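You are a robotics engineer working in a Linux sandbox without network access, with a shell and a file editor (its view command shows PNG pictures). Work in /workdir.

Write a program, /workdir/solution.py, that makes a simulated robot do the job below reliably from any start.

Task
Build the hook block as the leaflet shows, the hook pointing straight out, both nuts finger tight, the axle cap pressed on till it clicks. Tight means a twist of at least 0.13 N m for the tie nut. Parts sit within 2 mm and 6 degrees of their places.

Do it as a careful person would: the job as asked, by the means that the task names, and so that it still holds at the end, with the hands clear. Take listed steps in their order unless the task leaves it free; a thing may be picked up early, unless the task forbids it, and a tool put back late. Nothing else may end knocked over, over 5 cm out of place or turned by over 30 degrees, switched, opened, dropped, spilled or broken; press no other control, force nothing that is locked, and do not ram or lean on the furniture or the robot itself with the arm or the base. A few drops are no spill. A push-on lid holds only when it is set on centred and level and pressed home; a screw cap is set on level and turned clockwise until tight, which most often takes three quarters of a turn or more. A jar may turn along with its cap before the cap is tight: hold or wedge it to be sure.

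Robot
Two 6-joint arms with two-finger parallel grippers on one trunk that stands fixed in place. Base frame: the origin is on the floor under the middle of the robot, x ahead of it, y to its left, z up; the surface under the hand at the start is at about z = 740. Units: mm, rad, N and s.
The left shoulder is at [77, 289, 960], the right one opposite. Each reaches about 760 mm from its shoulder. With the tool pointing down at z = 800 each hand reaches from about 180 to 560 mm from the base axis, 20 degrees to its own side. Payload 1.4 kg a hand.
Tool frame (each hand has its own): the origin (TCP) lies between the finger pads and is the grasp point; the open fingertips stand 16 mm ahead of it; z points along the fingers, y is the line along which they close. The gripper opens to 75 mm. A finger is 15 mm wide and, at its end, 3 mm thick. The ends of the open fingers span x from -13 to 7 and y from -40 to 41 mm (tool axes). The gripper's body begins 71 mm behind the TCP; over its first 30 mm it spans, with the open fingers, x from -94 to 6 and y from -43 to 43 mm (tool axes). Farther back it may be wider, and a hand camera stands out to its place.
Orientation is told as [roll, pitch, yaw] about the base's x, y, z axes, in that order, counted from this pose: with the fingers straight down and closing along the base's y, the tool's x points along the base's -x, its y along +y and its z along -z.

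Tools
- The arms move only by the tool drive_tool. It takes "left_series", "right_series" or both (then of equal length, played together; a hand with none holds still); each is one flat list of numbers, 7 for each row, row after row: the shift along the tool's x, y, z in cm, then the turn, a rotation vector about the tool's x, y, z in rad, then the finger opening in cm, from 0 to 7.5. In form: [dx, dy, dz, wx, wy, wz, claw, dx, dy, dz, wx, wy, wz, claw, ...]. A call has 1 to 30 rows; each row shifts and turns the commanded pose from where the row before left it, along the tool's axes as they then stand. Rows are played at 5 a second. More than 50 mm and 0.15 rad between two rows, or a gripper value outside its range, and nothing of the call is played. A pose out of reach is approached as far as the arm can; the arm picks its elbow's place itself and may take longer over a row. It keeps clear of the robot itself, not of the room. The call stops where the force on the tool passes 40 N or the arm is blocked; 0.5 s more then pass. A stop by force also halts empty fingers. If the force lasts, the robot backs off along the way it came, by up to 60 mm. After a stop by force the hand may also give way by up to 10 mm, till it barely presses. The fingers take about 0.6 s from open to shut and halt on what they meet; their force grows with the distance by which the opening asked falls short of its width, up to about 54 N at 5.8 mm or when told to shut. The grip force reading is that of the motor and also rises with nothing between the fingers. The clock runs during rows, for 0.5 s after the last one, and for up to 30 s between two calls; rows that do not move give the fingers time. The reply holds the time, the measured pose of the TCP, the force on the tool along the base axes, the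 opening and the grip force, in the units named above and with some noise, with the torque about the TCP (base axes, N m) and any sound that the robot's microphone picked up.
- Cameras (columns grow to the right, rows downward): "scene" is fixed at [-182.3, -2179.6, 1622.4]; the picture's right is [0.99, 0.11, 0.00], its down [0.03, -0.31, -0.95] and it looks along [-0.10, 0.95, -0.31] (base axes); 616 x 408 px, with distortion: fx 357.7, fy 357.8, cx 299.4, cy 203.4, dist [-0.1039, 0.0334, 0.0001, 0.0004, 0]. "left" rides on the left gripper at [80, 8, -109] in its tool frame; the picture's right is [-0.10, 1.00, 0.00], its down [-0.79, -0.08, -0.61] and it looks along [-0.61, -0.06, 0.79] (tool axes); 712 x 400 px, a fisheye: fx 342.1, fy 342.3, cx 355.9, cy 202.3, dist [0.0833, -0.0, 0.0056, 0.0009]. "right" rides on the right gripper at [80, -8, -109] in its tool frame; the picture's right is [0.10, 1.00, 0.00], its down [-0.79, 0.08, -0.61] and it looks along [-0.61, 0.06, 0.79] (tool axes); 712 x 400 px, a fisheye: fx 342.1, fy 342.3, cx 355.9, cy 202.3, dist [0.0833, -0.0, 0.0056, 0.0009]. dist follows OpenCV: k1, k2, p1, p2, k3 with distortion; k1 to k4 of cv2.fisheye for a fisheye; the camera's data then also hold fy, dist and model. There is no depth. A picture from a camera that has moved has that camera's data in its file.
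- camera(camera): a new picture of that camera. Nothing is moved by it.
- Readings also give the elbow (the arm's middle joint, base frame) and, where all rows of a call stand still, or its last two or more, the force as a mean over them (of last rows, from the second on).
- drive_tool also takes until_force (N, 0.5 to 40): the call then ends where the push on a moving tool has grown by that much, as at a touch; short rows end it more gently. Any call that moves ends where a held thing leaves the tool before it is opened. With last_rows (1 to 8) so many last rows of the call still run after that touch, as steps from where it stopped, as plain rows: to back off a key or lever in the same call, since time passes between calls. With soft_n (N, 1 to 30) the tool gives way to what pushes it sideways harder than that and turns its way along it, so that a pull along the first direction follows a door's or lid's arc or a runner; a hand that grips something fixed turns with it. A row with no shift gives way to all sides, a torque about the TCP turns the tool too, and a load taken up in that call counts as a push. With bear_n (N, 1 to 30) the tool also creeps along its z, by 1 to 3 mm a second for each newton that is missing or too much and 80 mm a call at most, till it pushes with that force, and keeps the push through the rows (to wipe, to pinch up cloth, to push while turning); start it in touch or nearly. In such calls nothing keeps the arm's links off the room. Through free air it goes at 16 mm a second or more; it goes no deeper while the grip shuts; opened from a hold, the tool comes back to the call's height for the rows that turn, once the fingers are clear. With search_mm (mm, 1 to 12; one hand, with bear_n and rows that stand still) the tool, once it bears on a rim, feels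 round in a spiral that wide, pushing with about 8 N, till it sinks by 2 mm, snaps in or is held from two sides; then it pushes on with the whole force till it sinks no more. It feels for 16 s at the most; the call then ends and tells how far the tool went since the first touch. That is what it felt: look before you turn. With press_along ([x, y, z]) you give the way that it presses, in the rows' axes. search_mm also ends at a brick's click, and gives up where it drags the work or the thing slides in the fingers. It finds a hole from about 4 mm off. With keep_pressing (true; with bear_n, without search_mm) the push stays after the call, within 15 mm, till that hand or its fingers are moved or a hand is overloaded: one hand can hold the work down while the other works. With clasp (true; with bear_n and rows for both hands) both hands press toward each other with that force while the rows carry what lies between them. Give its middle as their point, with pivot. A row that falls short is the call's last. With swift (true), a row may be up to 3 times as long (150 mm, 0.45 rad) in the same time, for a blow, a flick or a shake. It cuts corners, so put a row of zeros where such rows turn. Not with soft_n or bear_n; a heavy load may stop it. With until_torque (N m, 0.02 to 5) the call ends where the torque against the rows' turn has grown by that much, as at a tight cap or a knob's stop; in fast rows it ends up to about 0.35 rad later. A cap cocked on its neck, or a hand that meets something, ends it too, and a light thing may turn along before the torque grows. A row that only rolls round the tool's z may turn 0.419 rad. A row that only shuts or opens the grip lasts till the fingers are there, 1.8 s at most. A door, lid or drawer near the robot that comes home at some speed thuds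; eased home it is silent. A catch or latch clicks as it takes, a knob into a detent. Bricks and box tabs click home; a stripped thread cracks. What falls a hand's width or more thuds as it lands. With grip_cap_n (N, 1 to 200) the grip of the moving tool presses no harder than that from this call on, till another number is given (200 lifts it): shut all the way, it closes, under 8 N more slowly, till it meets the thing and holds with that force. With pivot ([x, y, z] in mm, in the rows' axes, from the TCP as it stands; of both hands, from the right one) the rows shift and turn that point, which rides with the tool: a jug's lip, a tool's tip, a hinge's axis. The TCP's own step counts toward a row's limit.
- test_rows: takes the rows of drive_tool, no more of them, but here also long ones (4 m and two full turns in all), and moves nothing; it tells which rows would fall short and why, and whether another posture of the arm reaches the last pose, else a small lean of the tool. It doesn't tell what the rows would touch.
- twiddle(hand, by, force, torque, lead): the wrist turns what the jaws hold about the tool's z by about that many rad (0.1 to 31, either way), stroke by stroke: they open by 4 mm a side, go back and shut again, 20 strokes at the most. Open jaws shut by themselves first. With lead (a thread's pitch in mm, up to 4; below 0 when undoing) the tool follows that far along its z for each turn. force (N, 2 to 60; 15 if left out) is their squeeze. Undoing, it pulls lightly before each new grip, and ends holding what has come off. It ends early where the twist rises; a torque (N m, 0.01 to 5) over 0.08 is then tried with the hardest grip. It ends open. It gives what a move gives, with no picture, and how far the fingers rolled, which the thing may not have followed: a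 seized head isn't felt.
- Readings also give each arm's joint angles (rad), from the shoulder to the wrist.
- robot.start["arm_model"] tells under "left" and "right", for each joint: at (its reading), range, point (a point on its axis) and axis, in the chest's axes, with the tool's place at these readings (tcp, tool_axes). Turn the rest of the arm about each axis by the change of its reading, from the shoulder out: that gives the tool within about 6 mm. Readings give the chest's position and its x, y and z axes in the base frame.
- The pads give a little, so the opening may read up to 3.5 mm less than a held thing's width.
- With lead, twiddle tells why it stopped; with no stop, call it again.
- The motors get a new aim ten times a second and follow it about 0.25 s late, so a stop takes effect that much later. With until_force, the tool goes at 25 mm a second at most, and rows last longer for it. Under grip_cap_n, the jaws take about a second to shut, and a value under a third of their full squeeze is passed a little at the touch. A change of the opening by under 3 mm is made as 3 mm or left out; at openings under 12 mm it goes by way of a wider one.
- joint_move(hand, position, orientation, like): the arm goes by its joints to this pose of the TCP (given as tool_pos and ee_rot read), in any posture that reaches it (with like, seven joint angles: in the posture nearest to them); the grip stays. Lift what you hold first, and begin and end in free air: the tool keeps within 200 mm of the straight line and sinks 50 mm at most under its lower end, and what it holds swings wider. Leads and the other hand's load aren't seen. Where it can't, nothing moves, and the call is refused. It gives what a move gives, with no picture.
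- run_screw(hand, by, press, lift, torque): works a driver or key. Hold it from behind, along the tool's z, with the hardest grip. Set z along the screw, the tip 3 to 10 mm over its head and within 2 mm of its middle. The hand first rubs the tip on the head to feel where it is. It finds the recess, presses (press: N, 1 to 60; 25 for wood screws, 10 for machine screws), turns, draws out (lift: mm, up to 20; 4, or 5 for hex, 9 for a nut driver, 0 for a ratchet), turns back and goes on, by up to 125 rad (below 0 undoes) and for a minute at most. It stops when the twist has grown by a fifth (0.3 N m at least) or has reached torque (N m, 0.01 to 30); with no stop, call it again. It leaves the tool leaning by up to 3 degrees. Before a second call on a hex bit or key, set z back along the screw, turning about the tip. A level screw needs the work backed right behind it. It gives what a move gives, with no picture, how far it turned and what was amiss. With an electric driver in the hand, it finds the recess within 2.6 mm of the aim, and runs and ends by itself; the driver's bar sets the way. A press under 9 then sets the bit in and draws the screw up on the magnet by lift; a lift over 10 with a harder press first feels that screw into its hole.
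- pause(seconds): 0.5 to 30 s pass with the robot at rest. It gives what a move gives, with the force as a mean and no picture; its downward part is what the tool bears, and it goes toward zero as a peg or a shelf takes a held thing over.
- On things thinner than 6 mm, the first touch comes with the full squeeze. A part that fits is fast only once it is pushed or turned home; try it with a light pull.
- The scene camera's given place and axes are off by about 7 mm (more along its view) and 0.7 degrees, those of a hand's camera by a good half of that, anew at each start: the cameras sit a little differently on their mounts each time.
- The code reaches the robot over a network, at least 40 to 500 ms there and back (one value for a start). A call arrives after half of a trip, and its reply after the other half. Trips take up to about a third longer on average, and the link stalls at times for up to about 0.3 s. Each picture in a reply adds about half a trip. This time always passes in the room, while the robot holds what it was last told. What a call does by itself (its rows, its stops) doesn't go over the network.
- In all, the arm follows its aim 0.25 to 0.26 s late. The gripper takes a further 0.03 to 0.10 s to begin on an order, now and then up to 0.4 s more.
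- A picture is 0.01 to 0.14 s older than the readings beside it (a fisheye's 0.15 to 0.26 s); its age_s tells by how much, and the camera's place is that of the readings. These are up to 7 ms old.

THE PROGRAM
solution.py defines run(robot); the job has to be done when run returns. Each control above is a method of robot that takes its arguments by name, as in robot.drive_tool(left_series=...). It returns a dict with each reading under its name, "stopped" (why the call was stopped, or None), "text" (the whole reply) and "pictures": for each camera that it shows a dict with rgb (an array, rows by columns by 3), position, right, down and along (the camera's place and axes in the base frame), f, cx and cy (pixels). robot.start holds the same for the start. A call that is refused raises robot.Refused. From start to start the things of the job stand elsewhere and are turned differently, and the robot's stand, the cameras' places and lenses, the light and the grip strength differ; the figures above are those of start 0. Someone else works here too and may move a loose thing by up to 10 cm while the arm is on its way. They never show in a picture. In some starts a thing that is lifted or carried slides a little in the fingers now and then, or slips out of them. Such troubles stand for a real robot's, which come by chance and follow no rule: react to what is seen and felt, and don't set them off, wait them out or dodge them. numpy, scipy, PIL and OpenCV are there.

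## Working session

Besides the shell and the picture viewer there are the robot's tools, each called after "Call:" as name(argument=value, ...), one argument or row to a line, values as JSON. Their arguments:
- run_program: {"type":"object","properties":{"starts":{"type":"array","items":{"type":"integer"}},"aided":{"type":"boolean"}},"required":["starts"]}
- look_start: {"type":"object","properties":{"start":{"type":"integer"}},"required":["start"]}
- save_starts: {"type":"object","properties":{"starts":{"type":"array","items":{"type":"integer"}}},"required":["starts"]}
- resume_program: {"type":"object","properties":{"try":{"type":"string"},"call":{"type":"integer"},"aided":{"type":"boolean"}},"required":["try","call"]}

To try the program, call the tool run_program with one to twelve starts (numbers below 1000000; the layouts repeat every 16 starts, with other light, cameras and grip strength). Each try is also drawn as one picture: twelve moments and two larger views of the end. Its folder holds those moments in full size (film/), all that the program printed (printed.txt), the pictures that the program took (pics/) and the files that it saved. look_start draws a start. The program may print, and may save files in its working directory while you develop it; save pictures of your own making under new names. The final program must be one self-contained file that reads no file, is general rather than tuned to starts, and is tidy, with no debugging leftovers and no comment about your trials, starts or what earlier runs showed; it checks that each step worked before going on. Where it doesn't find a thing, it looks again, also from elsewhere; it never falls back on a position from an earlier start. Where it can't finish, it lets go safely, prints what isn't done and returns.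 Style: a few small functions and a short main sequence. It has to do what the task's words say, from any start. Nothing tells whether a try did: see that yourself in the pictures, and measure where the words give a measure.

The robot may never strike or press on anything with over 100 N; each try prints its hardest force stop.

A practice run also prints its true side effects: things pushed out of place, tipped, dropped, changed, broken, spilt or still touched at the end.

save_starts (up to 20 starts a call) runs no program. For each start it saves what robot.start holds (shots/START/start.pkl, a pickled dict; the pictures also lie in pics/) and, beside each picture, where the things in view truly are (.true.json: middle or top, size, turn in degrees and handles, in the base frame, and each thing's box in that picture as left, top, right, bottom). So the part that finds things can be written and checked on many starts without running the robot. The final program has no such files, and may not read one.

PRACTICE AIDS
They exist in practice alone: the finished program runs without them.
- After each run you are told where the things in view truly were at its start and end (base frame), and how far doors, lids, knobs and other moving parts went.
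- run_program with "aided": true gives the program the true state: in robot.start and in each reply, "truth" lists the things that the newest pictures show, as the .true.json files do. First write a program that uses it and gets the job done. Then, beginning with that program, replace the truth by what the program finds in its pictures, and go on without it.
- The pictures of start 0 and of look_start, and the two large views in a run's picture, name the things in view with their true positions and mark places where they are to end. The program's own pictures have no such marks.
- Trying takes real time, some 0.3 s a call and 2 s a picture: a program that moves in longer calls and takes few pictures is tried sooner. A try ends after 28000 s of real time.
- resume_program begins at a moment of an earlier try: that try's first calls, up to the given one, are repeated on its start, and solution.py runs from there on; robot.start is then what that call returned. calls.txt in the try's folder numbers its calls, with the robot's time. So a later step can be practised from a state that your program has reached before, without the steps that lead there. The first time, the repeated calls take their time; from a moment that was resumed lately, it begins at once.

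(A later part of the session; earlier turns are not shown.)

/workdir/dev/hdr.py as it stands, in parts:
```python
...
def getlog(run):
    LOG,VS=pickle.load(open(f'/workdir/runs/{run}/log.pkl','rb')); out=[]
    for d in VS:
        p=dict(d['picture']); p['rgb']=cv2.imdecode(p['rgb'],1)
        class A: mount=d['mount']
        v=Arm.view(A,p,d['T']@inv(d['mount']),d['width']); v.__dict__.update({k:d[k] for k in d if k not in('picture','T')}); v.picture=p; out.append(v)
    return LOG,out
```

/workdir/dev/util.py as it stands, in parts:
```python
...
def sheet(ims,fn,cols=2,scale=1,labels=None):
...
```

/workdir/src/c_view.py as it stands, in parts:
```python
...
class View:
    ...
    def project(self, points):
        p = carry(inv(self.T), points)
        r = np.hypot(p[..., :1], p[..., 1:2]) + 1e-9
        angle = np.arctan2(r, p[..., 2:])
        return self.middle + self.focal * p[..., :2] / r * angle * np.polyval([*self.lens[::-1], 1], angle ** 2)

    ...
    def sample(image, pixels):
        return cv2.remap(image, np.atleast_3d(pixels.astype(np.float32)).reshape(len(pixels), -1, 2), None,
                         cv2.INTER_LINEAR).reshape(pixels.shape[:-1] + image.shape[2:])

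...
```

Call:
run_program(
  starts=[1,2,3,4,5,6,7,8],
  aided=true,
)

```text
start 1: the program ran to its end; ended at 102 s after 41 calls; force stops 0; side effects: none; picture: runs/012_start1/film.png
truly, at the start (base frame, mm): sheave washer middle [255.0, 136.0, 741.0], turned -10.0 degrees; sheave bush middle [194.0, 50.0, 748.0], turned -8.0 degrees; rope sheave middle [553.0, 241.0, 748.0], turned 135.0 degrees; sheave washer middle [518.0, 375.0, 741.0], turned 115.0 degrees; sheave bush middle [499.0, 91.0, 748.0], turned -110.0 degrees; rope sheave middle [318.0, 276.0, 748.0], turned -62.0 degrees; sheave washer middle [420.0, 139.0, 753.0], turned 96.0 degrees; spacer tube middle [363.0, -197.0, 761.0], turned -89.0 degrees; spacer tube middle [471.0, 13.0, 761.0], turned 60.0 degrees; crosshead with hook middle [273.0, -302.0, 777.0], turned -66.0 degrees; drilled cheek middle [459.0, -293.0, 760.0], turned -109.0 degrees; tie nut middle [190.0, -401.0, 746.0], turned 155.0 degrees; tie nut middle [254.0, 82.0, 746.0], turned 3.0 degrees; axle cap middle [445.0, -129.0, 746.0], turned -114.0 degrees; studded cheek middle [365.0, -29.0, 786.0], turned -90.0 degrees; long washer rest middle [428.0, 239.0, 748.0], turned -84.0 degrees
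truly, at the end (base frame, mm): sheave washer middle [255.0, 136.0, 741.0], turned -10.0 degrees; sheave bush middle [194.0, 50.0, 748.0], turned -8.0 degrees; rope sheave middle [553.0, 241.0, 748.0], turned 135.0 degrees; sheave washer middle [518.0, 375.0, 741.0], turned 115.0 degrees; sheave bush middle [499.0, 91.0, 748.0], turned -110.0 degrees; rope sheave middle [318.0, 276.0, 748.0], turned -62.0 degrees; sheave washer middle [420.0, 139.0, 753.0], turned 96.0 degrees; spacer tube middle [363.0, -197.0, 761.0], turned -89.0 degrees; spacer tube middle [471.0, 13.0, 761.0], turned 60.0 degrees; crosshead with hook middle [273.0, -302.0, 777.0], turned -66.0 degrees; drilled cheek middle [459.0, -293.0, 760.0], turned -109.0 degrees; tie nut middle [190.0, -401.0, 746.0], turned 155.0 degrees; tie nut middle [254.0, 82.0, 746.0], turned 3.0 degrees; axle cap middle [445.0, -129.0, 746.0], turned -114.0 degrees; hook rest middle [261.0, -273.0, 748.0], turned -66.0 degrees; long washer rest middle [428.0, 239.0, 748.0], turned -84.0 degrees
calls 41 cpu 3.3 [array([381., -44., 740.]), array([366., -12., 740.])]

start 2: the program ran to its end; ended at 89 s after 39 calls; force stops 0; side effects: none; picture: runs/012_start2/film.png
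truly, at the start (base frame, mm): sheave washer middle [397.0, 289.0, 741.0], turned -97.0 degrees; sheave bush middle [247.0, 158.0, 748.0], turned 153.0 degrees; rope sheave middle [294.0, 43.0, 748.0], turned -47.0 degrees; sheave washer middle [609.0, 194.0, 741.0], turned 177.0 degrees; sheave bush middle [333.0, -154.0, 748.0], turned 177.0 degrees; rope sheave middle [338.0, 249.0, 748.0], turned 159.0 degrees; sheave washer middle [547.0, -22.0, 741.0], turned -25.0 degrees; spacer tube middle [281.0, -105.0, 761.0], turned 40.0 degrees; spacer tube middle [318.0, -57.0, 761.0], turned 155.0 degrees; crosshead with hook middle [544.0, -175.0, 759.0], turned -50.0 degrees; drilled cheek middle [546.0, -446.0, 760.0], turned -71.0 degrees; tie nut middle [248.0, -345.0, 746.0], turned -163.0 degrees; tie nut middle [290.0, -287.0, 746.0], turned -96.0 degrees; axle cap middle [316.0, -213.0, 746.0], turned -38.0 degrees; studded cheek middle [415.0, -129.0, 786.0], turned -90.0 degrees; long washer rest middle [568.0, 98.0, 748.0], turned -88.0 degrees
truly, at the end (base frame, mm): sheave washer middle [397.0, 289.0, 741.0], turned -97.0 degrees; sheave bush middle [247.0, 158.0, 748.0], turned 153.0 degrees; rope sheave middle [294.0, 43.0, 748.0], turned -47.0 degrees; sheave washer middle [609.0, 194.0, 741.0], turned 177.0 degrees; sheave bush middle [333.0, -154.0, 748.0], turned 177.0 degrees; rope sheave middle [338.0, 249.0, 748.0], turned 159.0 degrees; sheave washer middle [547.0, -22.0, 741.0], turned -25.0 degrees; spacer tube middle [281.0, -105.0, 761.0], turned 40.0 degrees; spacer tube middle [318.0, -57.0, 761.0], turned 155.0 degrees; crosshead with hook middle [544.0, -175.0, 759.0], turned -50.0 degrees; drilled cheek middle [546.0, -446.0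, 760.0], turned -71.0 degrees; tie nut middle [248.0, -345.0, 746.0], turned -163.0 degrees; tie nut middle [290.0, -287.0, 746.0], turned -96.0 degrees; axle cap middle [316.0, -213.0, 746.0], turned -38.0 degrees; hook rest middle [400.0, -390.0, 748.0], turned -90.0 degrees; cheek rest middle [546.0, -446.0, 748.0], turned -71.0 degrees
calls 39 cpu 3.3 [array([ 407., -124.,  740.]), array([ 405., -133.,  740.])]

start 3: the program ran to its end; ended at 87 s after 39 calls; force stops 0; side effects: none; picture: runs/012_start3/film.png
truly, at the start (base frame, mm): sheave washer middle [375.0, 250.0, 741.0], turned 113.0 degrees; sheave bush middle [413.0, -143.0, 748.0], turned 0.0 degrees; rope sheave middle [444.0, 117.0, 748.0], turned 72.0 degrees; sheave washer middle [432.0, 229.0, 741.0], turned 125.0 degrees; sheave bush middle [402.0, -24.0, 748.0], turned -58.0 degrees; rope sheave middle [470.0, 366.0, 748.0], turned -122.0 degrees; sheave washer middle [499.0, 129.0, 750.0], turned -2.0 degrees; crosshead with hook middle [398.0, -485.0, 759.0], turned 82.0 degrees; drilled cheek middle [634.0, -401.0, 760.0], turned -105.0 degrees; tie nut middle [597.0, -228.0, 746.0], turned -108.0 degrees; tie nut middle [418.0, -207.0, 746.0], turned 70.0 degrees; axle cap middle [415.0, -354.0, 746.0], turned -51.0 degrees; studded cheek middle [515.0, -79.0, 786.0], turned -90.0 degrees; long washer rest middle [600.0, 190.0, 748.0], turned -90.0 degrees; hook rest middle [500.0, -340.0, 748.0], turned -90.0 degrees
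truly, at the end (base frame, mm): sheave washer middle [375.0, 250.0, 741.0], turned 113.0 degrees; sheave bush middle [413.0, -143.0, 748.0], turned 0.0 degrees; rope sheave middle [444.0, 117.0, 748.0], turned 72.0 degrees; sheave washer middle [432.0, 229.0, 741.0], turned 125.0 degrees; sheave bush middle [402.0, -24.0, 748.0], turned -58.0 degrees; rope sheave middle [470.0, 366.0, 748.0], turned -122.0 degrees; sheave washer middle [499.0, 129.0, 750.0], turned -2.0 degrees; spacer tube middle [624.0, -149.0, 761.0], turned -52.0 degrees; spacer tube middle [690.0, -96.0, 761.0], turned -98.0 degrees; crosshead with hook middle [398.0, -485.0, 759.0], turned 82.0 degrees; drilled cheek middle [634.0, -401.0, 760.0], turned -105.0 degrees; tie nut middle [597.0, -228.0, 746.0], turned -108.0 degrees; tie nut middle [418.0, -207.0, 746.0], turned 70.0 degrees; axle cap middle [415.0, -354.0, 746.0], turned -51.0 degrees; hook rest middle [500.0, -340.0, 748.0], turned -90.0 degrees
calls 39 cpu 3.6 [array([519., -72., 740.]), array([505., -78., 740.])]

start 4: the program ran to its end; ended at 90 s after 39 calls; force stops 0; side effects: none; picture: runs/012_start4/film.png
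truly, at the start (base frame, mm): sheave washer middle [336.0, 276.0, 741.0], turned -133.0 degrees; sheave bush middle [400.0, 235.0, 748.0], turned -17.0 degrees; rope sheave middle [446.0, 127.0, 748.0], turned -102.0 degrees; sheave washer middle [401.0, 294.0, 741.0], turned -146.0 degrees; sheave bush middle [571.0, -135.0, 748.0], turned -153.0 degrees; rope sheave middle [646.0, 216.0, 748.0], turned 18.0 degrees; sheave washer middle [306.0, 99.0, 741.0], turned 22.0 degrees; spacer tube middle [653.0, 3.0, 761.0], turned -16.0 degrees; spacer tube middle [366.0, -356.0, 761.0], turned 133.0 degrees; crosshead with hook middle [360.0, -215.0, 761.0], turned 79.0 degrees; drilled cheek middle [551.0, -408.0, 760.0], turned -93.0 degrees; tie nut middle [356.0, -61.0, 746.0], turned -29.0 degrees; tie nut middle [310.0, -227.0, 746.0], turned 80.0 degrees; axle cap middle [623.0, -207.0, 746.0], turned 126.0 degrees; studded cheek middle [465.0, -79.0, 786.0], turned -90.0 degrees; hook rest middle [450.0, -340.0, 748.0], turned -90.0 degrees
truly, at the end (base frame, mm): sheave washer middle [336.0, 276.0, 741.0], turned -133.0 degrees; sheave bush middle [400.0, 235.0, 748.0], turned -17.0 degrees; rope sheave middle [446.0, 127.0, 748.0], turned -102.0 degrees; sheave washer middle [401.0, 294.0, 741.0], turned -146.0 degrees; sheave bush middle [571.0, -135.0, 748.0], turned -153.0 degrees; rope sheave middle [646.0, 216.0, 748.0], turned 18.0 degrees; sheave washer middle [306.0, 99.0, 741.0], turned 22.0 degrees; spacer tube middle [653.0, 3.0, 761.0], turned -16.0 degrees; spacer tube middle [366.0, -356.0, 761.0], turned 133.0 degrees; crosshead with hook middle [360.0, -215.0, 761.0], turned 79.0 degrees; drilled cheek middle [551.0, -408.0, 760.0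], turned -93.0 degrees; tie nut middle [356.0, -61.0, 746.0], turned -29.0 degrees; tie nut middle [310.0, -227.0, 746.0], turned 80.0 degrees; axle cap middle [623.0, -207.0, 746.0], turned 126.0 degrees; hook rest middle [450.0, -340.0, 748.0], turned -90.0 degrees; cheek rest middle [551.0, -408.0, 748.0], turned -93.0 degrees
calls 39 cpu 3.3 [array([465., -58., 740.]), array([471., -68., 740.])]

start 5: the program ran to its end; ended at 96 s after 39 calls; force stops 0; side effects: none; picture: runs/012_start5/film.png
truly, at the start (base frame, mm): sheave washer middle [502.0, -5.0, 741.0], turned -93.0 degrees; sheave bush middle [261.0, 136.0, 748.0], turned -123.0 degrees; rope sheave middle [391.0, 163.0, 748.0], turned 165.0 degrees; sheave washer middle [259.0, 138.0, 757.0], turned 98.0 degrees; sheave bush middle [295.0, 17.0, 748.0], turned 39.0 degrees; rope sheave middle [337.0, 365.0, 748.0], turned -4.0 degrees; sheave washer middle [566.0, 407.0, 741.0], turned 142.0 degrees; spacer tube middle [340.0, 79.0, 761.0], turned -168.0 degrees; spacer tube middle [284.0, -85.0, 761.0], turned 56.0 degrees; crosshead with hook middle [547.0, -137.0, 760.0], turned 12.0 degrees; drilled cheek middle [519.0, -336.0, 760.0], turned -105.0 degrees; tie nut middle [585.0, -38.0, 746.0], turned -99.0 degrees; tie nut middle [463.0, -210.0, 746.0], turned -15.0 degrees; axle cap middle [239.0, -140.0, 746.0], turned 82.0 degrees; studded cheek middle [415.0, -29.0, 786.0], turned -90.0 degrees; hook rest middle [400.0, -290.0, 748.0], turned -90.0 degrees
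truly, at the end (base frame, mm): sheave washer middle [502.0, -5.0, 741.0], turned -93.0 degrees; sheave bush middle [261.0, 136.0, 748.0], turned -123.0 degrees; rope sheave middle [391.0, 163.0, 748.0], turned 165.0 degrees; sheave washer middle [259.0, 138.0, 757.0], turned 98.0 degrees; sheave bush middle [295.0, 17.0, 748.0], turned 39.0 degrees; rope sheave middle [337.0, 365.0, 748.0], turned -4.0 degrees; sheave washer middle [566.0, 407.0, 741.0], turned 142.0 degrees; spacer tube middle [340.0, 79.0, 761.0], turned -168.0 degrees; spacer tube middle [284.0, -85.0, 761.0], turned 56.0 degrees; crosshead with hook middle [547.0, -137.0, 760.0], turned 12.0 degrees; drilled cheek middle [519.0, -336.0, 760.0], turned -105.0 degrees; tie nut middle [585.0, -38.0, 746.0], turned -99.0 degrees; tie nut middle [463.0, -210.0, 746.0], turned -15.0 degrees; axle cap middle [239.0, -140.0, 746.0], turned 82.0 degrees; hook rest middle [400.0, -290.0, 748.0], turned -90.0 degrees; long washer rest middle [499.0, 294.0, 748.0], turned -97.0 degrees
calls 39 cpu 3.5 [array([416., -47., 740.]), array([399., -14., 740.])]

start 6: the program ran to its end; ended at 86 s after 39 calls; force stops 0; side effects: none; picture: runs/012_start6/film.png
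truly, at the start (base frame, mm): sheave washer middle [354.0, 355.0, 741.0], turned -52.0 degrees; rope sheave middle [219.0, 190.0, 748.0], turned 85.0 degrees; sheave washer middle [445.0, 22.0, 741.0], turned -22.0 degrees; sheave bush middle [554.0, 96.0, 748.0], turned 113.0 degrees; rope sheave middle [332.0, 253.0, 748.0], turned -88.0 degrees; sheave washer middle [293.0, 100.0, 741.0], turned -78.0 degrees; spacer tube middle [308.0, 176.0, 761.0], turned -110.0 degrees; spacer tube middle [321.0, -257.0, 761.0], turned -145.0 degrees; crosshead with hook middle [488.0, -104.0, 759.0], turned 130.0 degrees; drilled cheek middle [465.0, -381.0, 760.0], turned -105.0 degrees; tie nut middle [467.0, -209.0, 746.0], turned 55.0 degrees; tie nut middle [269.0, -114.0, 746.0], turned 6.0 degrees; axle cap middle [221.0, -263.0, 746.0], turned 93.0 degrees; studded cheek middle [365.0, -79.0, 786.0], turned -90.0 degrees; long washer rest middle [450.0, 190.0, 748.0], turned -90.0 degrees; hook rest middle [350.0, -340.0, 748.0], turned -90.0 degrees
truly, at the end (base frame, mm): sheave washer middle [354.0, 355.0, 741.0], turned -52.0 degrees; sheave bush middle [481.0, 2.0, 748.0], turned -167.0 degrees; rope sheave middle [219.0, 190.0, 748.0], turned 85.0 degrees; sheave washer middle [445.0, 22.0, 741.0], turned -22.0 degrees; sheave bush middle [554.0, 96.0, 748.0], turned 113.0 degrees; rope sheave middle [332.0, 253.0, 748.0], turned -88.0 degrees; sheave washer middle [293.0, 100.0, 741.0], turned -78.0 degrees; spacer tube middle [308.0, 176.0, 761.0], turned -110.0 degrees; spacer tube middle [321.0, -257.0, 761.0], turned -145.0 degrees; crosshead with hook middle [488.0, -104.0, 759.0], turned 130.0 degrees; drilled cheek middle [465.0, -381.0,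 760.0], turned -105.0 degrees; tie nut middle [467.0, -209.0, 746.0], turned 55.0 degrees; tie nut middle [269.0, -114.0, 746.0], turned 6.0 degrees; axle cap middle [221.0, -263.0, 746.0], turned 93.0 degrees; hook rest middle [350.0, -340.0, 748.0], turned -90.0 degrees; cheek rest middle [465.0, -381.0, 748.0], turned -105.0 degrees
calls 39 cpu 3.4 [array([364., -72., 740.]), array([370., -82., 740.])]

start 7: the program ran to its end; ended at 88 s after 39 calls; force stops 0; side effects: none; picture: runs/012_start7/film.png
truly, at the start (base frame, mm): sheave washer middle [610.0, 240.0, 741.0], turned 12.0 degrees; sheave bush middle [574.0, 162.0, 748.0], turned -151.0 degrees; rope sheave middle [384.0, 186.0, 748.0], turned 56.0 degrees; sheave washer middle [326.0, 56.0, 741.0], turned 15.0 degrees; sheave bush middle [294.0, -84.0, 748.0], turned 121.0 degrees; rope sheave middle [468.0, 416.0, 748.0], turned -97.0 degrees; sheave washer middle [547.0, 310.0, 745.0], turned 35.0 degrees; spacer tube middle [273.0, 48.0, 761.0], turned -95.0 degrees; spacer tube middle [252.0, -319.0, 761.0], turned -81.0 degrees; crosshead with hook middle [332.0, -301.0, 759.0], turned 101.0 degrees; drilled cheek middle [527.0, -358.0, 760.0], turned -103.0 degrees; tie nut middle [483.0, -78.0, 746.0], turned -19.0 degrees; tie nut middle [540.0, -76.0, 746.0], turned 73.0 degrees; axle cap middle [245.0, -167.0, 746.0], turned 74.0 degrees; studded cheek middle [415.0, -29.0, 786.0], turned -90.0 degrees; hook rest middle [400.0, -290.0, 748.0], turned -90.0 degrees
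truly, at the end (base frame, mm): sheave washer middle [610.0, 240.0, 741.0], turned 12.0 degrees; sheave bush middle [574.0, 162.0, 748.0], turned -151.0 degrees; rope sheave middle [384.0, 186.0, 748.0], turned 56.0 degrees; sheave washer middle [326.0, 56.0, 741.0], turned 15.0 degrees; sheave bush middle [294.0, -84.0, 748.0], turned 121.0 degrees; rope sheave middle [468.0, 416.0, 748.0], turned -97.0 degrees; sheave washer middle [547.0, 310.0, 745.0], turned 35.0 degrees; spacer tube middle [273.0, 48.0, 761.0], turned -95.0 degrees; spacer tube middle [252.0, -319.0, 761.0], turned -81.0 degrees; crosshead with hook middle [332.0, -301.0, 759.0], turned 101.0 degrees; drilled cheek middle [527.0, -358.0, 760.0], turned -103.0 degrees; tie nut middle [483.0, -78.0, 746.0], turned -19.0 degrees; tie nut middle [540.0, -76.0, 746.0], turned 73.0 degrees; axle cap middle [245.0, -167.0, 746.0], turned 74.0 degrees; hook rest middle [400.0, -290.0, 748.0], turned -90.0 degrees; cheek rest middle [527.0, -358.0, 748.0], turned -103.0 degrees
calls 39 cpu 3.6 [array([415., -51., 740.]), array([420., -30., 740.])]

start 8: the program ran to its end; ended at 86 s after 39 calls; force stops 0; side effects: none; picture: runs/012_start8/film.png
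truly, at the start (base frame, mm): sheave washer middle [290.0, 183.0, 741.0], turned 15.0 degrees; rope sheave middle [447.0, 254.0, 748.0], turned 98.0 degrees; sheave washer middle [443.0, 176.0, 741.0], turned 179.0 degrees; sheave bush middle [293.0, -5.0, 748.0], turned -175.0 degrees; rope sheave middle [336.0, 298.0, 748.0], turned 0.0 degrees; sheave washer middle [606.0, 181.0, 741.0], turned -118.0 degrees; spacer tube middle [331.0, 131.0, 761.0], turned 30.0 degrees; spacer tube middle [622.0, -21.0, 761.0], turned -142.0 degrees; crosshead with hook middle [333.0, -199.0, 760.0], turned 103.0 degrees; drilled cheek middle [553.0, -411.0, 760.0], turned -109.0 degrees; tie nut middle [322.0, -48.0, 746.0], turned 89.0 degrees; tie nut middle [376.0, -48.0, 746.0], turned -15.0 degrees; axle cap middle [499.0, -245.0, 746.0], turned -84.0 degrees; studded cheek middle [465.0, -79.0, 786.0], turned -90.0 degrees; hook rest middle [450.0, -340.0, 748.0], turned -90.0 degrees; long washer rest middle [550.0, 190.0, 748.0], turned -90.0 degrees
truly, at the end (base frame, mm): sheave washer middle [290.0, 183.0, 741.0], turned 15.0 degrees; sheave bush middle [734.0, 141.0, 748.0], turned 32.0 degrees; rope sheave middle [447.0, 254.0, 748.0], turned 98.0 degrees; sheave washer middle [443.0, 176.0, 741.0], turned 179.0 degrees; sheave bush middle [293.0, -5.0, 748.0], turned -175.0 degrees; rope sheave middle [336.0, 298.0, 748.0], turned 0.0 degrees; sheave washer middle [606.0, 181.0, 741.0], turned -118.0 degrees; spacer tube middle [331.0, 131.0, 761.0], turned 30.0 degrees; spacer tube middle [622.0, -21.0, 761.0], turned -142.0 degrees; crosshead with hook middle [333.0, -199.0, 760.0], turned 103.0 degrees; drilled cheek middle [553.0, -411.0, 760.0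], turned -109.0 degrees; tie nut middle [322.0, -48.0, 746.0], turned 89.0 degrees; tie nut middle [376.0, -48.0, 746.0], turned -15.0 degrees; axle cap middle [499.0, -245.0, 746.0], turned -84.0 degrees; hook rest middle [450.0, -340.0, 748.0], turned -90.0 degrees; cheek rest middle [553.0, -411.0, 748.0], turned -109.0 degrees
calls 39 cpu 3.5 [array([459., -70., 740.]), array([472., -90., 740.])]
```

Call:
run_program(
  starts=[9,10,11,12,13,14,15,16],
  aided=true,
)

```text
start 9: the program ran to its end; ended at 87 s after 40 calls; force stops 0; side effects: none; picture: runs/013_start9/film.png
truly, at the start (base frame, mm): sheave washer middle [411.0, 282.0, 741.0], turned 149.0 degrees; sheave bush middle [498.0, 0.0, 748.0], turned 170.0 degrees; rope sheave middle [414.0, 117.0, 748.0], turned -3.0 degrees; sheave washer middle [308.0, -30.0, 741.0], turned -65.0 degrees; sheave bush middle [528.0, -130.0, 748.0], turned 126.0 degrees; rope sheave middle [353.0, 233.0, 748.0], turned -94.0 degrees; sheave washer middle [318.0, 300.0, 741.0], turned 141.0 degrees; spacer tube middle [404.0, 2.0, 761.0], turned 121.0 degrees; spacer tube middle [290.0, -156.0, 761.0], turned -23.0 degrees; crosshead with hook middle [283.0, -555.0, 759.0], turned -104.0 degrees; drilled cheek middle [540.0, -405.0, 760.0], turned -90.0 degrees; tie nut middle [276.0, -310.0, 746.0], turned -35.0 degrees; tie nut middle [471.0, -319.0, 746.0], turned -124.0 degrees; axle cap middle [310.0, -102.0, 746.0], turned 162.0 degrees; studded cheek middle [415.0, -129.0, 786.0], turned -90.0 degrees; long washer rest middle [500.0, 140.0, 748.0], turned -90.0 degrees
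truly, at the end (base frame, mm): sheave washer middle [411.0, 282.0, 741.0], turned 149.0 degrees; sheave bush middle [498.0, 0.0, 748.0], turned 170.0 degrees; rope sheave middle [414.0, 117.0, 748.0], turned -3.0 degrees; sheave washer middle [308.0, -30.0, 741.0], turned -65.0 degrees; sheave bush middle [528.0, -130.0, 748.0], turned 126.0 degrees; rope sheave middle [353.0, 233.0, 748.0], turned -94.0 degrees; sheave washer middle [318.0, 300.0, 741.0], turned 141.0 degrees; spacer tube middle [404.0, 2.0, 761.0], turned 121.0 degrees; spacer tube middle [290.0, -156.0, 761.0], turned -23.0 degrees; crosshead with hook middle [283.0, -555.0, 759.0], turned -104.0 degrees; drilled cheek middle [540.0, -405.0, 760.0], turned -90.0 degrees; tie nut middle [276.0, -310.0, 746.0], turned -35.0 degrees; tie nut middle [471.0, -319.0, 746.0], turned -124.0 degrees; axle cap middle [310.0, -102.0, 746.0], turned 162.0 degrees; hook rest middle [400.0, -390.0, 748.0], turned -90.0 degrees; cheek rest middle [540.0, -405.0, 748.0], turned -90.0 degrees
calls 40 cpu 3.5 [array([ 414., -147.,  740.]), array([ 409., -124.,  740.])]

start 10: the program ran to its end; ended at 91 s after 39 calls; force stops 0; side effects: none; picture: runs/013_start10/film.png
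truly, at the start (base frame, mm): sheave washer middle [279.0, 228.0, 741.0], turned 1.0 degrees; sheave bush middle [497.0, -32.0, 748.0], turned 50.0 degrees; rope sheave middle [325.0, 189.0, 748.0], turned -102.0 degrees; sheave washer middle [289.0, -66.0, 741.0], turned -151.0 degrees; sheave bush middle [267.0, 281.0, 748.0], turned 117.0 degrees; rope sheave middle [567.0, 207.0, 748.0], turned 46.0 degrees; sheave washer middle [532.0, 207.0, 757.0], turned -47.0 degrees; spacer tube middle [231.0, -127.0, 761.0], turned 173.0 degrees; spacer tube middle [480.0, 35.0, 761.0], turned -86.0 degrees; crosshead with hook middle [307.0, -362.0, 777.0], turned 103.0 degrees; drilled cheek middle [444.0, -374.0, 760.0], turned -81.0 degrees; tie nut middle [460.0, -205.0, 746.0], turned -150.0 degrees; tie nut middle [224.0, -201.0, 746.0], turned 154.0 degrees; axle cap middle [277.0, -141.0, 746.0], turned 7.0 degrees; studded cheek middle [365.0, -79.0, 786.0], turned -90.0 degrees; hook rest middle [326.0, -352.0, 748.0], turned -100.0 degrees
truly, at the end (base frame, mm): sheave washer middle [279.0, 228.0, 741.0], turned 1.0 degrees; sheave bush middle [497.0, -32.0, 748.0], turned 50.0 degrees; rope sheave middle [325.0, 189.0, 748.0], turned -102.0 degrees; sheave washer middle [289.0, -66.0, 741.0], turned -151.0 degrees; sheave bush middle [267.0, 281.0, 748.0], turned 117.0 degrees; rope sheave middle [567.0, 207.0, 748.0], turned 46.0 degrees; sheave washer middle [532.0, 207.0, 757.0], turned -47.0 degrees; spacer tube middle [231.0, -127.0, 761.0], turned 173.0 degrees; spacer tube middle [480.0, 35.0, 761.0], turned -86.0 degrees; crosshead with hook middle [307.0, -362.0, 777.0], turned 103.0 degrees; drilled cheek middle [444.0, -374.0, 760.0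], turned -81.0 degrees; tie nut middle [460.0, -205.0, 746.0], turned -150.0 degrees; tie nut middle [224.0, -201.0, 746.0], turned 154.0 degrees; axle cap middle [277.0, -141.0, 746.0], turned 7.0 degrees; hook rest middle [326.0, -352.0, 748.0], turned -100.0 degrees; cheek rest middle [444.0, -374.0, 748.0], turned -81.0 degrees
calls 39 cpu 3.6 [array([357., -88., 740.]), array([366., -94., 740.])]

start 11: the program ran to its end; ended at 85 s after 39 calls; force stops 0; side effects: none; picture: runs/013_start11/film.png
truly, at the start (base frame, mm): sheave washer middle [273.0, 17.0, 741.0], turned -90.0 degrees; sheave bush middle [271.0, -37.0, 748.0], turned 175.0 degrees; rope sheave middle [329.0, 57.0, 748.0], turned -69.0 degrees; sheave washer middle [374.0, 24.0, 750.0], turned -68.0 degrees; sheave bush middle [444.0, 262.0, 748.0], turned 116.0 degrees; rope sheave middle [280.0, 190.0, 748.0], turned -160.0 degrees; sheave washer middle [554.0, -73.0, 741.0], turned -57.0 degrees; spacer tube middle [647.0, 55.0, 761.0], turned -26.0 degrees; spacer tube middle [516.0, -252.0, 761.0], turned -65.0 degrees; crosshead with hook middle [275.0, -137.0, 759.0], turned 105.0 degrees; drilled cheek middle [535.0, -404.0, 760.0], turned -73.0 degrees; tie nut middle [325.0, -415.0, 746.0], turned 135.0 degrees; tie nut middle [243.0, -429.0, 746.0], turned 151.0 degrees; axle cap middle [298.0, -309.0, 746.0], turned 161.0 degrees; hook rest middle [400.0, -390.0, 748.0], turned -90.0 degrees; studded cheek middle [415.0, -129.0, 786.0], turned -90.0 degrees
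truly, at the end (base frame, mm): sheave washer middle [273.0, 17.0, 741.0], turned -90.0 degrees; sheave bush middle [271.0, -37.0, 748.0], turned 175.0 degrees; rope sheave middle [329.0, 57.0, 748.0], turned -69.0 degrees; sheave washer middle [374.0, 24.0, 750.0], turned -68.0 degrees; sheave bush middle [444.0, 262.0, 748.0], turned 116.0 degrees; rope sheave middle [280.0, 190.0, 748.0], turned -160.0 degrees; sheave washer middle [554.0, -73.0, 741.0], turned -57.0 degrees; spacer tube middle [647.0, 55.0, 761.0], turned -26.0 degrees; spacer tube middle [516.0, -252.0, 761.0], turned -65.0 degrees; crosshead with hook middle [275.0, -137.0, 759.0], turned 105.0 degrees; drilled cheek middle [535.0, -404.0, 760.0], turned -73.0 degrees; tie nut middle [325.0, -415.0, 746.0], turned 135.0 degrees; tie nut middle [243.0, -429.0, 746.0], turned 151.0 degrees; axle cap middle [298.0, -309.0, 746.0], turned 161.0 degrees; hook rest middle [400.0, -390.0, 748.0], turned -90.0 degrees; cheek rest middle [535.0, -404.0, 748.0], turned -73.0 degrees
calls 39 cpu 4.0 [array([ 427., -119.,  740.]), array([ 420., -138.,  740.])]

start 12: the program ran to its end; ended at 92 s after 39 calls; force stops 0; side effects: none; picture: runs/013_start12/film.png
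truly, at the start (base frame, mm): sheave washer middle [557.0, 95.0, 741.0], turned 170.0 degrees; sheave bush middle [289.0, -121.0, 748.0], turned -60.0 degrees; rope sheave middle [334.0, 153.0, 748.0], turned -140.0 degrees; sheave washer middle [485.0, -47.0, 746.0], turned -134.0 degrees; sheave bush middle [238.0, 293.0, 748.0], turned 102.0 degrees; rope sheave middle [342.0, 306.0, 748.0], turned -71.0 degrees; sheave washer middle [348.0, 55.0, 741.0], turned 166.0 degrees; spacer tube middle [262.0, -334.0, 761.0], turned -162.0 degrees; spacer tube middle [510.0, -104.0, 761.0], turned -149.0 degrees; crosshead with hook middle [402.0, -380.0, 764.0], turned -7.0 degrees; drilled cheek middle [559.0, -399.0, 760.0], turned -101.0 degrees; tie nut middle [263.0, -466.0, 746.0], turned -9.0 degrees; tie nut middle [279.0, -208.0, 746.0], turned 30.0 degrees; axle cap middle [616.0, -248.0, 746.0], turned -73.0 degrees; hook rest middle [400.0, -340.0, 748.0], turned -90.0 degrees; studded cheek middle [415.0, -79.0, 786.0], turned -90.0 degrees
truly, at the end (base frame, mm): sheave washer middle [557.0, 95.0, 741.0], turned 170.0 degrees; sheave bush middle [289.0, -121.0, 748.0], turned -60.0 degrees; rope sheave middle [334.0, 153.0, 748.0], turned -140.0 degrees; sheave washer middle [485.0, -47.0, 746.0], turned -134.0 degrees; sheave bush middle [238.0, 293.0, 748.0], turned 102.0 degrees; rope sheave middle [342.0, 306.0, 748.0], turned -71.0 degrees; sheave washer middle [348.0, 55.0, 741.0], turned 166.0 degrees; spacer tube middle [262.0, -334.0, 761.0], turned -162.0 degrees; spacer tube middle [510.0, -104.0, 761.0], turned -149.0 degrees; crosshead with hook middle [402.0, -380.0, 764.0], turned -7.0 degrees; drilled cheek middle [559.0, -399.0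, 760.0], turned -101.0 degrees; tie nut middle [263.0, -466.0, 746.0], turned -9.0 degrees; tie nut middle [279.0, -208.0, 746.0], turned 30.0 degrees; axle cap middle [616.0, -248.0, 746.0], turned -73.0 degrees; hook rest middle [400.0, -340.0, 748.0], turned -90.0 degrees; cheek rest middle [559.0, -399.0, 748.0], turned -101.0 degrees
calls 39 cpu 3.8 [array([389., -79., 740.]), array([432., -92., 740.])]

start 13: the program ran to its end; ended at 101 s after 39 calls; force stops 0; side effects: none; picture: runs/013_start13/film.png
truly, at the start (base frame, mm): sheave washer middle [553.0, 406.0, 741.0], turned 179.0 degrees; sheave bush middle [498.0, 373.0, 748.0], turned -154.0 degrees; rope sheave middle [393.0, 155.0, 748.0], turned -91.0 degrees; sheave washer middle [368.0, 158.0, 757.0], turned -130.0 degrees; sheave bush middle [419.0, 390.0, 748.0], turned 128.0 degrees; rope sheave middle [322.0, 333.0, 748.0], turned 57.0 degrees; sheave washer middle [584.0, -154.0, 741.0], turned 121.0 degrees; spacer tube middle [565.0, 53.0, 761.0], turned 105.0 degrees; spacer tube middle [358.0, 14.0, 761.0], turned 157.0 degrees; crosshead with hook middle [412.0, -426.0, 759.0], turned 98.0 degrees; drilled cheek middle [590.0, -336.0, 760.0], turned -74.0 degrees; tie nut middle [335.0, -465.0, 746.0], turned -70.0 degrees; tie nut middle [294.0, -47.0, 746.0], turned -77.0 degrees; axle cap middle [310.0, -152.0, 746.0], turned 104.0 degrees; hook rest middle [450.0, -290.0, 748.0], turned -90.0 degrees; studded cheek middle [465.0, -29.0, 786.0], turned -90.0 degrees
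truly, at the end (base frame, mm): sheave washer middle [553.0, 406.0, 741.0], turned 179.0 degrees; sheave bush middle [498.0, 373.0, 748.0], turned -154.0 degrees; rope sheave middle [393.0, 155.0, 748.0], turned -91.0 degrees; sheave washer middle [368.0, 158.0, 757.0], turned -130.0 degrees; sheave bush middle [419.0, 390.0, 748.0], turned 128.0 degrees; rope sheave middle [322.0, 333.0, 748.0], turned 57.0 degrees; sheave washer middle [584.0, -154.0, 741.0], turned 121.0 degrees; spacer tube middle [565.0, 53.0, 761.0], turned 105.0 degrees; spacer tube middle [358.0, 14.0, 761.0], turned 157.0 degrees; crosshead with hook middle [412.0, -426.0, 759.0], turned 98.0 degrees; drilled cheek middle [590.0, -336.0, 760.0], turned -74.0 degrees; tie nut middle [335.0, -465.0, 746.0], turned -70.0 degrees; tie nut middle [294.0, -47.0, 746.0], turned -77.0 degrees; axle cap middle [310.0, -152.0, 746.0], turned 104.0 degrees; hook rest middle [450.0, -290.0, 748.0], turned -90.0 degrees; cheek rest middle [590.0, -336.0, 748.0], turned -74.0 degrees
calls 39 cpu 3.6 [array([450., -58., 740.]), array([460., -46., 740.])]

start 14: the program ran to its end; ended at 89 s after 39 calls; force stops 0; side effects: none; picture: runs/013_start14/film.png
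truly, at the start (base frame, mm): sheave washer middle [365.0, 242.0, 757.0], turned 72.0 degrees; sheave bush middle [636.0, 106.0, 748.0], turned 165.0 degrees; rope sheave middle [598.0, -117.0, 748.0], turned -85.0 degrees; sheave washer middle [635.0, -23.0, 741.0], turned -88.0 degrees; sheave bush middle [363.0, -42.0, 748.0], turned 155.0 degrees; rope sheave middle [371.0, 257.0, 748.0], turned -60.0 degrees; sheave washer middle [452.0, 233.0, 741.0], turned -173.0 degrees; spacer tube middle [305.0, -377.0, 761.0], turned -120.0 degrees; spacer tube middle [289.0, -181.0, 761.0], turned 97.0 degrees; crosshead with hook middle [402.0, -256.0, 759.0], turned 166.0 degrees; drilled cheek middle [590.0, -310.0, 760.0], turned -95.0 degrees; tie nut middle [417.0, -430.0, 746.0], turned -41.0 degrees; tie nut middle [319.0, -89.0, 746.0], turned -112.0 degrees; axle cap middle [367.0, -129.0, 746.0], turned 100.0 degrees; studded cheek middle [465.0, -79.0, 786.0], turned -90.0 degrees; hook rest middle [450.0, -340.0, 748.0], turned -90.0 degrees
truly, at the end (base frame, mm): sheave washer middle [365.0, 242.0, 757.0], turned 72.0 degrees; sheave bush middle [636.0, 106.0, 748.0], turned 165.0 degrees; rope sheave middle [598.0, -117.0, 748.0], turned -85.0 degrees; sheave bush middle [363.0, -42.0, 748.0], turned 155.0 degrees; rope sheave middle [371.0, 257.0, 748.0], turned -60.0 degrees; sheave washer middle [452.0, 233.0, 741.0], turned -173.0 degrees; spacer tube middle [305.0, -377.0, 761.0], turned -120.0 degrees; spacer tube middle [289.0, -181.0, 761.0], turned 97.0 degrees; crosshead with hook middle [402.0, -256.0, 759.0], turned 166.0 degrees; drilled cheek middle [590.0, -310.0, 760.0], turned -95.0 degrees; tie nut middle [417.0, -430.0,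 746.0], turned -41.0 degrees; tie nut middle [319.0, -89.0, 746.0], turned -112.0 degrees; axle cap middle [367.0, -129.0, 746.0], turned 100.0 degrees; hook rest middle [450.0, -340.0, 748.0], turned -90.0 degrees
calls 39 cpu 3.9 [array([463., -81., 740.]), array([ 446., -104.,  740.])]

start 15: the program ran to its end; ended at 101 s after 41 calls; force stops 0; side effects: none; picture: runs/013_start15/film.png
truly, at the start (base frame, mm): sheave washer middle [354.0, 241.0, 741.0], turned 121.0 degrees; sheave bush middle [489.0, -262.0, 748.0], turned 100.0 degrees; rope sheave middle [302.0, 7.0, 748.0], turned -68.0 degrees; sheave washer middle [503.0, -190.0, 741.0], turned 16.0 degrees; sheave bush middle [190.0, 78.0, 748.0], turned -47.0 degrees; rope sheave middle [593.0, 112.0, 748.0], turned -158.0 degrees; sheave washer middle [409.0, 165.0, 745.0], turned 8.0 degrees; spacer tube middle [460.0, -346.0, 761.0], turned -95.0 degrees; spacer tube middle [230.0, -141.0, 761.0], turned 13.0 degrees; crosshead with hook middle [287.0, -581.0, 759.0], turned -150.0 degrees; drilled cheek middle [430.0, -519.0, 760.0], turned -89.0 degrees; tie nut middle [214.0, -227.0, 746.0], turned 64.0 degrees; tie nut middle [410.0, -388.0, 746.0], turned -162.0 degrees; axle cap middle [218.0, -354.0, 746.0], turned 73.0 degrees; studded cheek middle [365.0, -179.0, 786.0], turned -90.0 degrees; long washer rest middle [437.0, 54.0, 748.0], turned -95.0 degrees
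truly, at the end (base frame, mm): sheave washer middle [354.0, 241.0, 741.0], turned 121.0 degrees; sheave bush middle [489.0, -262.0, 748.0], turned 100.0 degrees; rope sheave middle [302.0, 7.0, 748.0], turned -68.0 degrees; sheave bush middle [190.0, 78.0, 748.0], turned -47.0 degrees; rope sheave middle [593.0, 112.0, 748.0], turned -158.0 degrees; sheave washer middle [409.0, 165.0, 745.0], turned 8.0 degrees; spacer tube middle [460.0, -346.0, 761.0], turned -95.0 degrees; spacer tube middle [230.0, -141.0, 761.0], turned 13.0 degrees; crosshead with hook middle [287.0, -581.0, 759.0], turned -150.0 degrees; drilled cheek middle [430.0, -519.0, 760.0], turned -89.0 degrees; tie nut middle [214.0, -227.0, 746.0], turned 64.0 degrees; tie nut middle [410.0, -388.0, 746.0], turned -162.0 degrees; axle cap middle [218.0, -354.0, 746.0], turned 73.0 degrees; hook rest middle [350.0, -440.0, 748.0], turned -90.0 degrees; cheek rest middle [430.0, -519.0, 748.0], turned -89.0 degrees; studded cheek middle [365.0, -179.0, 786.0], turned -90.0 degrees
calls 41 cpu 3.5 [array([ 379., -180.,  740.]), array([ 363., -194.,  740.])]

start 16: the program ran to its end; ended at 92 s after 39 calls; force stops 0; side effects: none; picture: runs/013_start16/film.png
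truly, at the start (base frame, mm): sheave washer middle [367.0, 284.0, 741.0], turned -46.0 degrees; sheave bush middle [322.0, 18.0, 748.0], turned -3.0 degrees; rope sheave middle [382.0, 99.0, 748.0], turned -84.0 degrees; sheave washer middle [284.0, 250.0, 757.0], turned -105.0 degrees; sheave bush middle [534.0, 301.0, 748.0], turned 163.0 degrees; rope sheave middle [266.0, 238.0, 748.0], turned 80.0 degrees; sheave washer middle [428.0, 65.0, 750.0], turned -133.0 degrees; spacer tube middle [233.0, 24.0, 761.0], turned -116.0 degrees; spacer tube middle [325.0, -241.0, 761.0], turned -165.0 degrees; crosshead with hook middle [547.0, -262.0, 759.0], turned -85.0 degrees; drilled cheek middle [531.0, -440.0, 760.0], turned -64.0 degrees; tie nut middle [289.0, -305.0, 746.0], turned 132.0 degrees; tie nut middle [356.0, -558.0, 746.0], turned -174.0 degrees; axle cap middle [319.0, -137.0, 746.0], turned -132.0 degrees; studded cheek middle [415.0, -129.0, 786.0], turned -90.0 degrees; hook rest middle [400.0, -390.0, 748.0], turned -90.0 degrees
truly, at the end (base frame, mm): sheave washer middle [367.0, 284.0, 741.0], turned -46.0 degrees; sheave bush middle [322.0, 18.0, 748.0], turned -3.0 degrees; rope sheave middle [382.0, 99.0, 748.0], turned -84.0 degrees; sheave washer middle [284.0, 250.0, 757.0], turned -105.0 degrees; sheave bush middle [534.0, 301.0, 748.0], turned 163.0 degrees; rope sheave middle [266.0, 238.0, 748.0], turned 80.0 degrees; sheave washer middle [428.0, 65.0, 750.0], turned -133.0 degrees; spacer tube middle [233.0, 24.0, 761.0], turned -116.0 degrees; spacer tube middle [325.0, -241.0, 761.0], turned -165.0 degrees; crosshead with hook middle [547.0, -262.0, 759.0], turned -85.0 degrees; drilled cheek middle [531.0, -440.0,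 760.0], turned -64.0 degrees; tie nut middle [289.0, -305.0, 746.0], turned 132.0 degrees; tie nut middle [356.0, -558.0, 746.0], turned -174.0 degrees; axle cap middle [319.0, -137.0, 746.0], turned -132.0 degrees; hook rest middle [400.0, -390.0, 748.0], turned -90.0 degrees; cheek rest middle [531.0, -440.0, 748.0], turned -64.0 degrees
calls 39 cpu 3.9 [array([ 415., -119.,  740.]), array([ 410., -133.,  740.])]
```

```bash
cd /workdir
cat > dev/data.py <<'E'
def rundir(s): return f'012_start{s}' if s<9 else f'013_start{s}'
SHORT={'sheave washer':'washer','sheave bush':'bush','rope sheave':'sheave','spacer tube':'spacer','tie nut':'nut','axle cap':'cap','crosshead with hook':'crosshead','drilled cheek':'cheek'}
def dataset(s):
    LOG,V=getlog(rundir(s)); T={}
    for c in LOG:
        for t in c[4].get('truth',[]): T[t['name'],tuple(t['centre'])]=t
    J=np.array([t['centre'] for t in T.values() if t['name']=='studded cheek'][0]); J[2]=740
    return V,[dict(t,name=SHORT.get(t['name'],t['name']),at=np.array(t['centre'])-J) for t in T.values()],J
def ortho(v,z,box=(-330,330,-560,560),res=1.):
    x,y=np.meshgrid(np.arange(box[0],box[1],res),np.arange(box[2],box[3],res),indexing='ij')
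    px=v.project(np.stack([x,y,z+0*x],-1)); return v.sample(v.rgb,px),v.sample(v.free,px),px
E
python3 - <<'E'
exec(open('/workdir/dev/hdr.py').read()); exec(open('dev/data.py').read())
ims=[]
for s in range(1,17):
    V,T,J=dataset(s); A=np.array([t['at'] for t in T if t['name'] in SHORT.values()])
    print(s,J,len(A),'x',A[:,0].min(),A[:,0].max(),'y',A[:,1].min(),A[:,1].max(),[(t['at'].tolist(),t['yaw'],t['size']) for t in T if t['name']=='leaflet'])
    if s in(3,8,5,12):
        num=0;den=1e-9
        for v in V:
            im,fr,px=ortho(v,3,(-300,420,-600,600),1.2); x,y=np.meshgrid(np.arange(-300,420,1.2),np.arange(-600,600,1.2),indexing='ij')
            d=np.hypot(x-v.T[0,3],y-v.T[1,3]); w=(fr*(1/(d**2+v.T[2,3]**2)*1e5)**12)[...,None]
            num=num+im*w; den=den+w
        ims.append((num/den).clip(0,255).astype('u1'))
sheet(ims,'tmp/a.png',2)
E
```

```text
1 [365. -29. 740.] 14 x -175.0 188.0 y -372.0 404.0 [([313.0, -37.0, 133.0], -84.0, [420.0, 193.0, 265.0])]
2 [ 415. -129.  740.] 14 x -168.0 194.0 y -317.0 418.0 []
3 [515. -79. 740.] 14 x -140.0 175.0 y -406.0 445.0 [([344.0, -53.0, 133.0], -86.0, [420.0, 193.0, 265.0])]
4 [465. -79. 740.] 14 x -159.0 188.0 y -329.0 373.0 [([321.0, -116.0, 133.0], -89.0, [420.0, 193.0, 265.0])]
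5 [415. -29. 740.] 14 x -176.0 170.0 y -307.0 436.0 [([339.0, -87.0, 133.0], -83.0, [420.0, 193.0, 265.0])]
6 [365. -79. 740.] 14 x -146.0 189.0 y -302.0 434.0 [([321.0, -78.0, 133.0], -85.0, [420.0, 193.0, 265.0])]
7 [415. -29. 740.] 14 x -170.0 195.0 y -329.0 445.0 [([291.0, -141.0, 133.0], -90.0, [420.0, 193.0, 265.0])]
8 [465. -79. 740.] 14 x -175.0 269.0 y -332.0 377.0 [([307.0, -49.0, 133.0], -84.0, [420.0, 193.0, 265.0])]
9 [ 415. -129.  740.] 14 x -139.0 125.0 y -426.0 429.0 [([298.0, -57.0, 133.0], -94.0, [420.0, 193.0, 265.0])]
10 [365. -79. 740.] 14 x -141.0 202.0 y -295.0 360.0 [([335.0, -16.0, 133.0], -92.0, [420.0, 193.0, 265.0])]
11 [ 415. -129.  740.] 14 x -172.0 232.0 y -300.0 391.0 []
12 [415. -79. 740.] 14 x -177.0 201.0 y -387.0 385.0 [([344.0, 91.0, 133.0], -80.0, [420.0, 193.0, 265.0])]
13 [465. -29. 740.] 14 x -171.0 125.0 y -436.0 435.0 [([331.0, -97.0, 133.0], -89.0, [420.0, 193.0, 265.0])]
14 [465. -79. 740.] 14 x -176.0 171.0 y -351.0 336.0 [([346.0, -34.0, 133.0], -83.0, [420.0, 193.0, 265.0])]
15 [ 365. -179.  740.] 14 x -175.0 228.0 y -402.0 420.0 []
16 [ 415. -129.  740.] 14 x -182.0 132.0 y -429.0 430.0 [([334.0, -70.0, 133.0], -81.0, [420.0, 193.0, 265.0])]
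```

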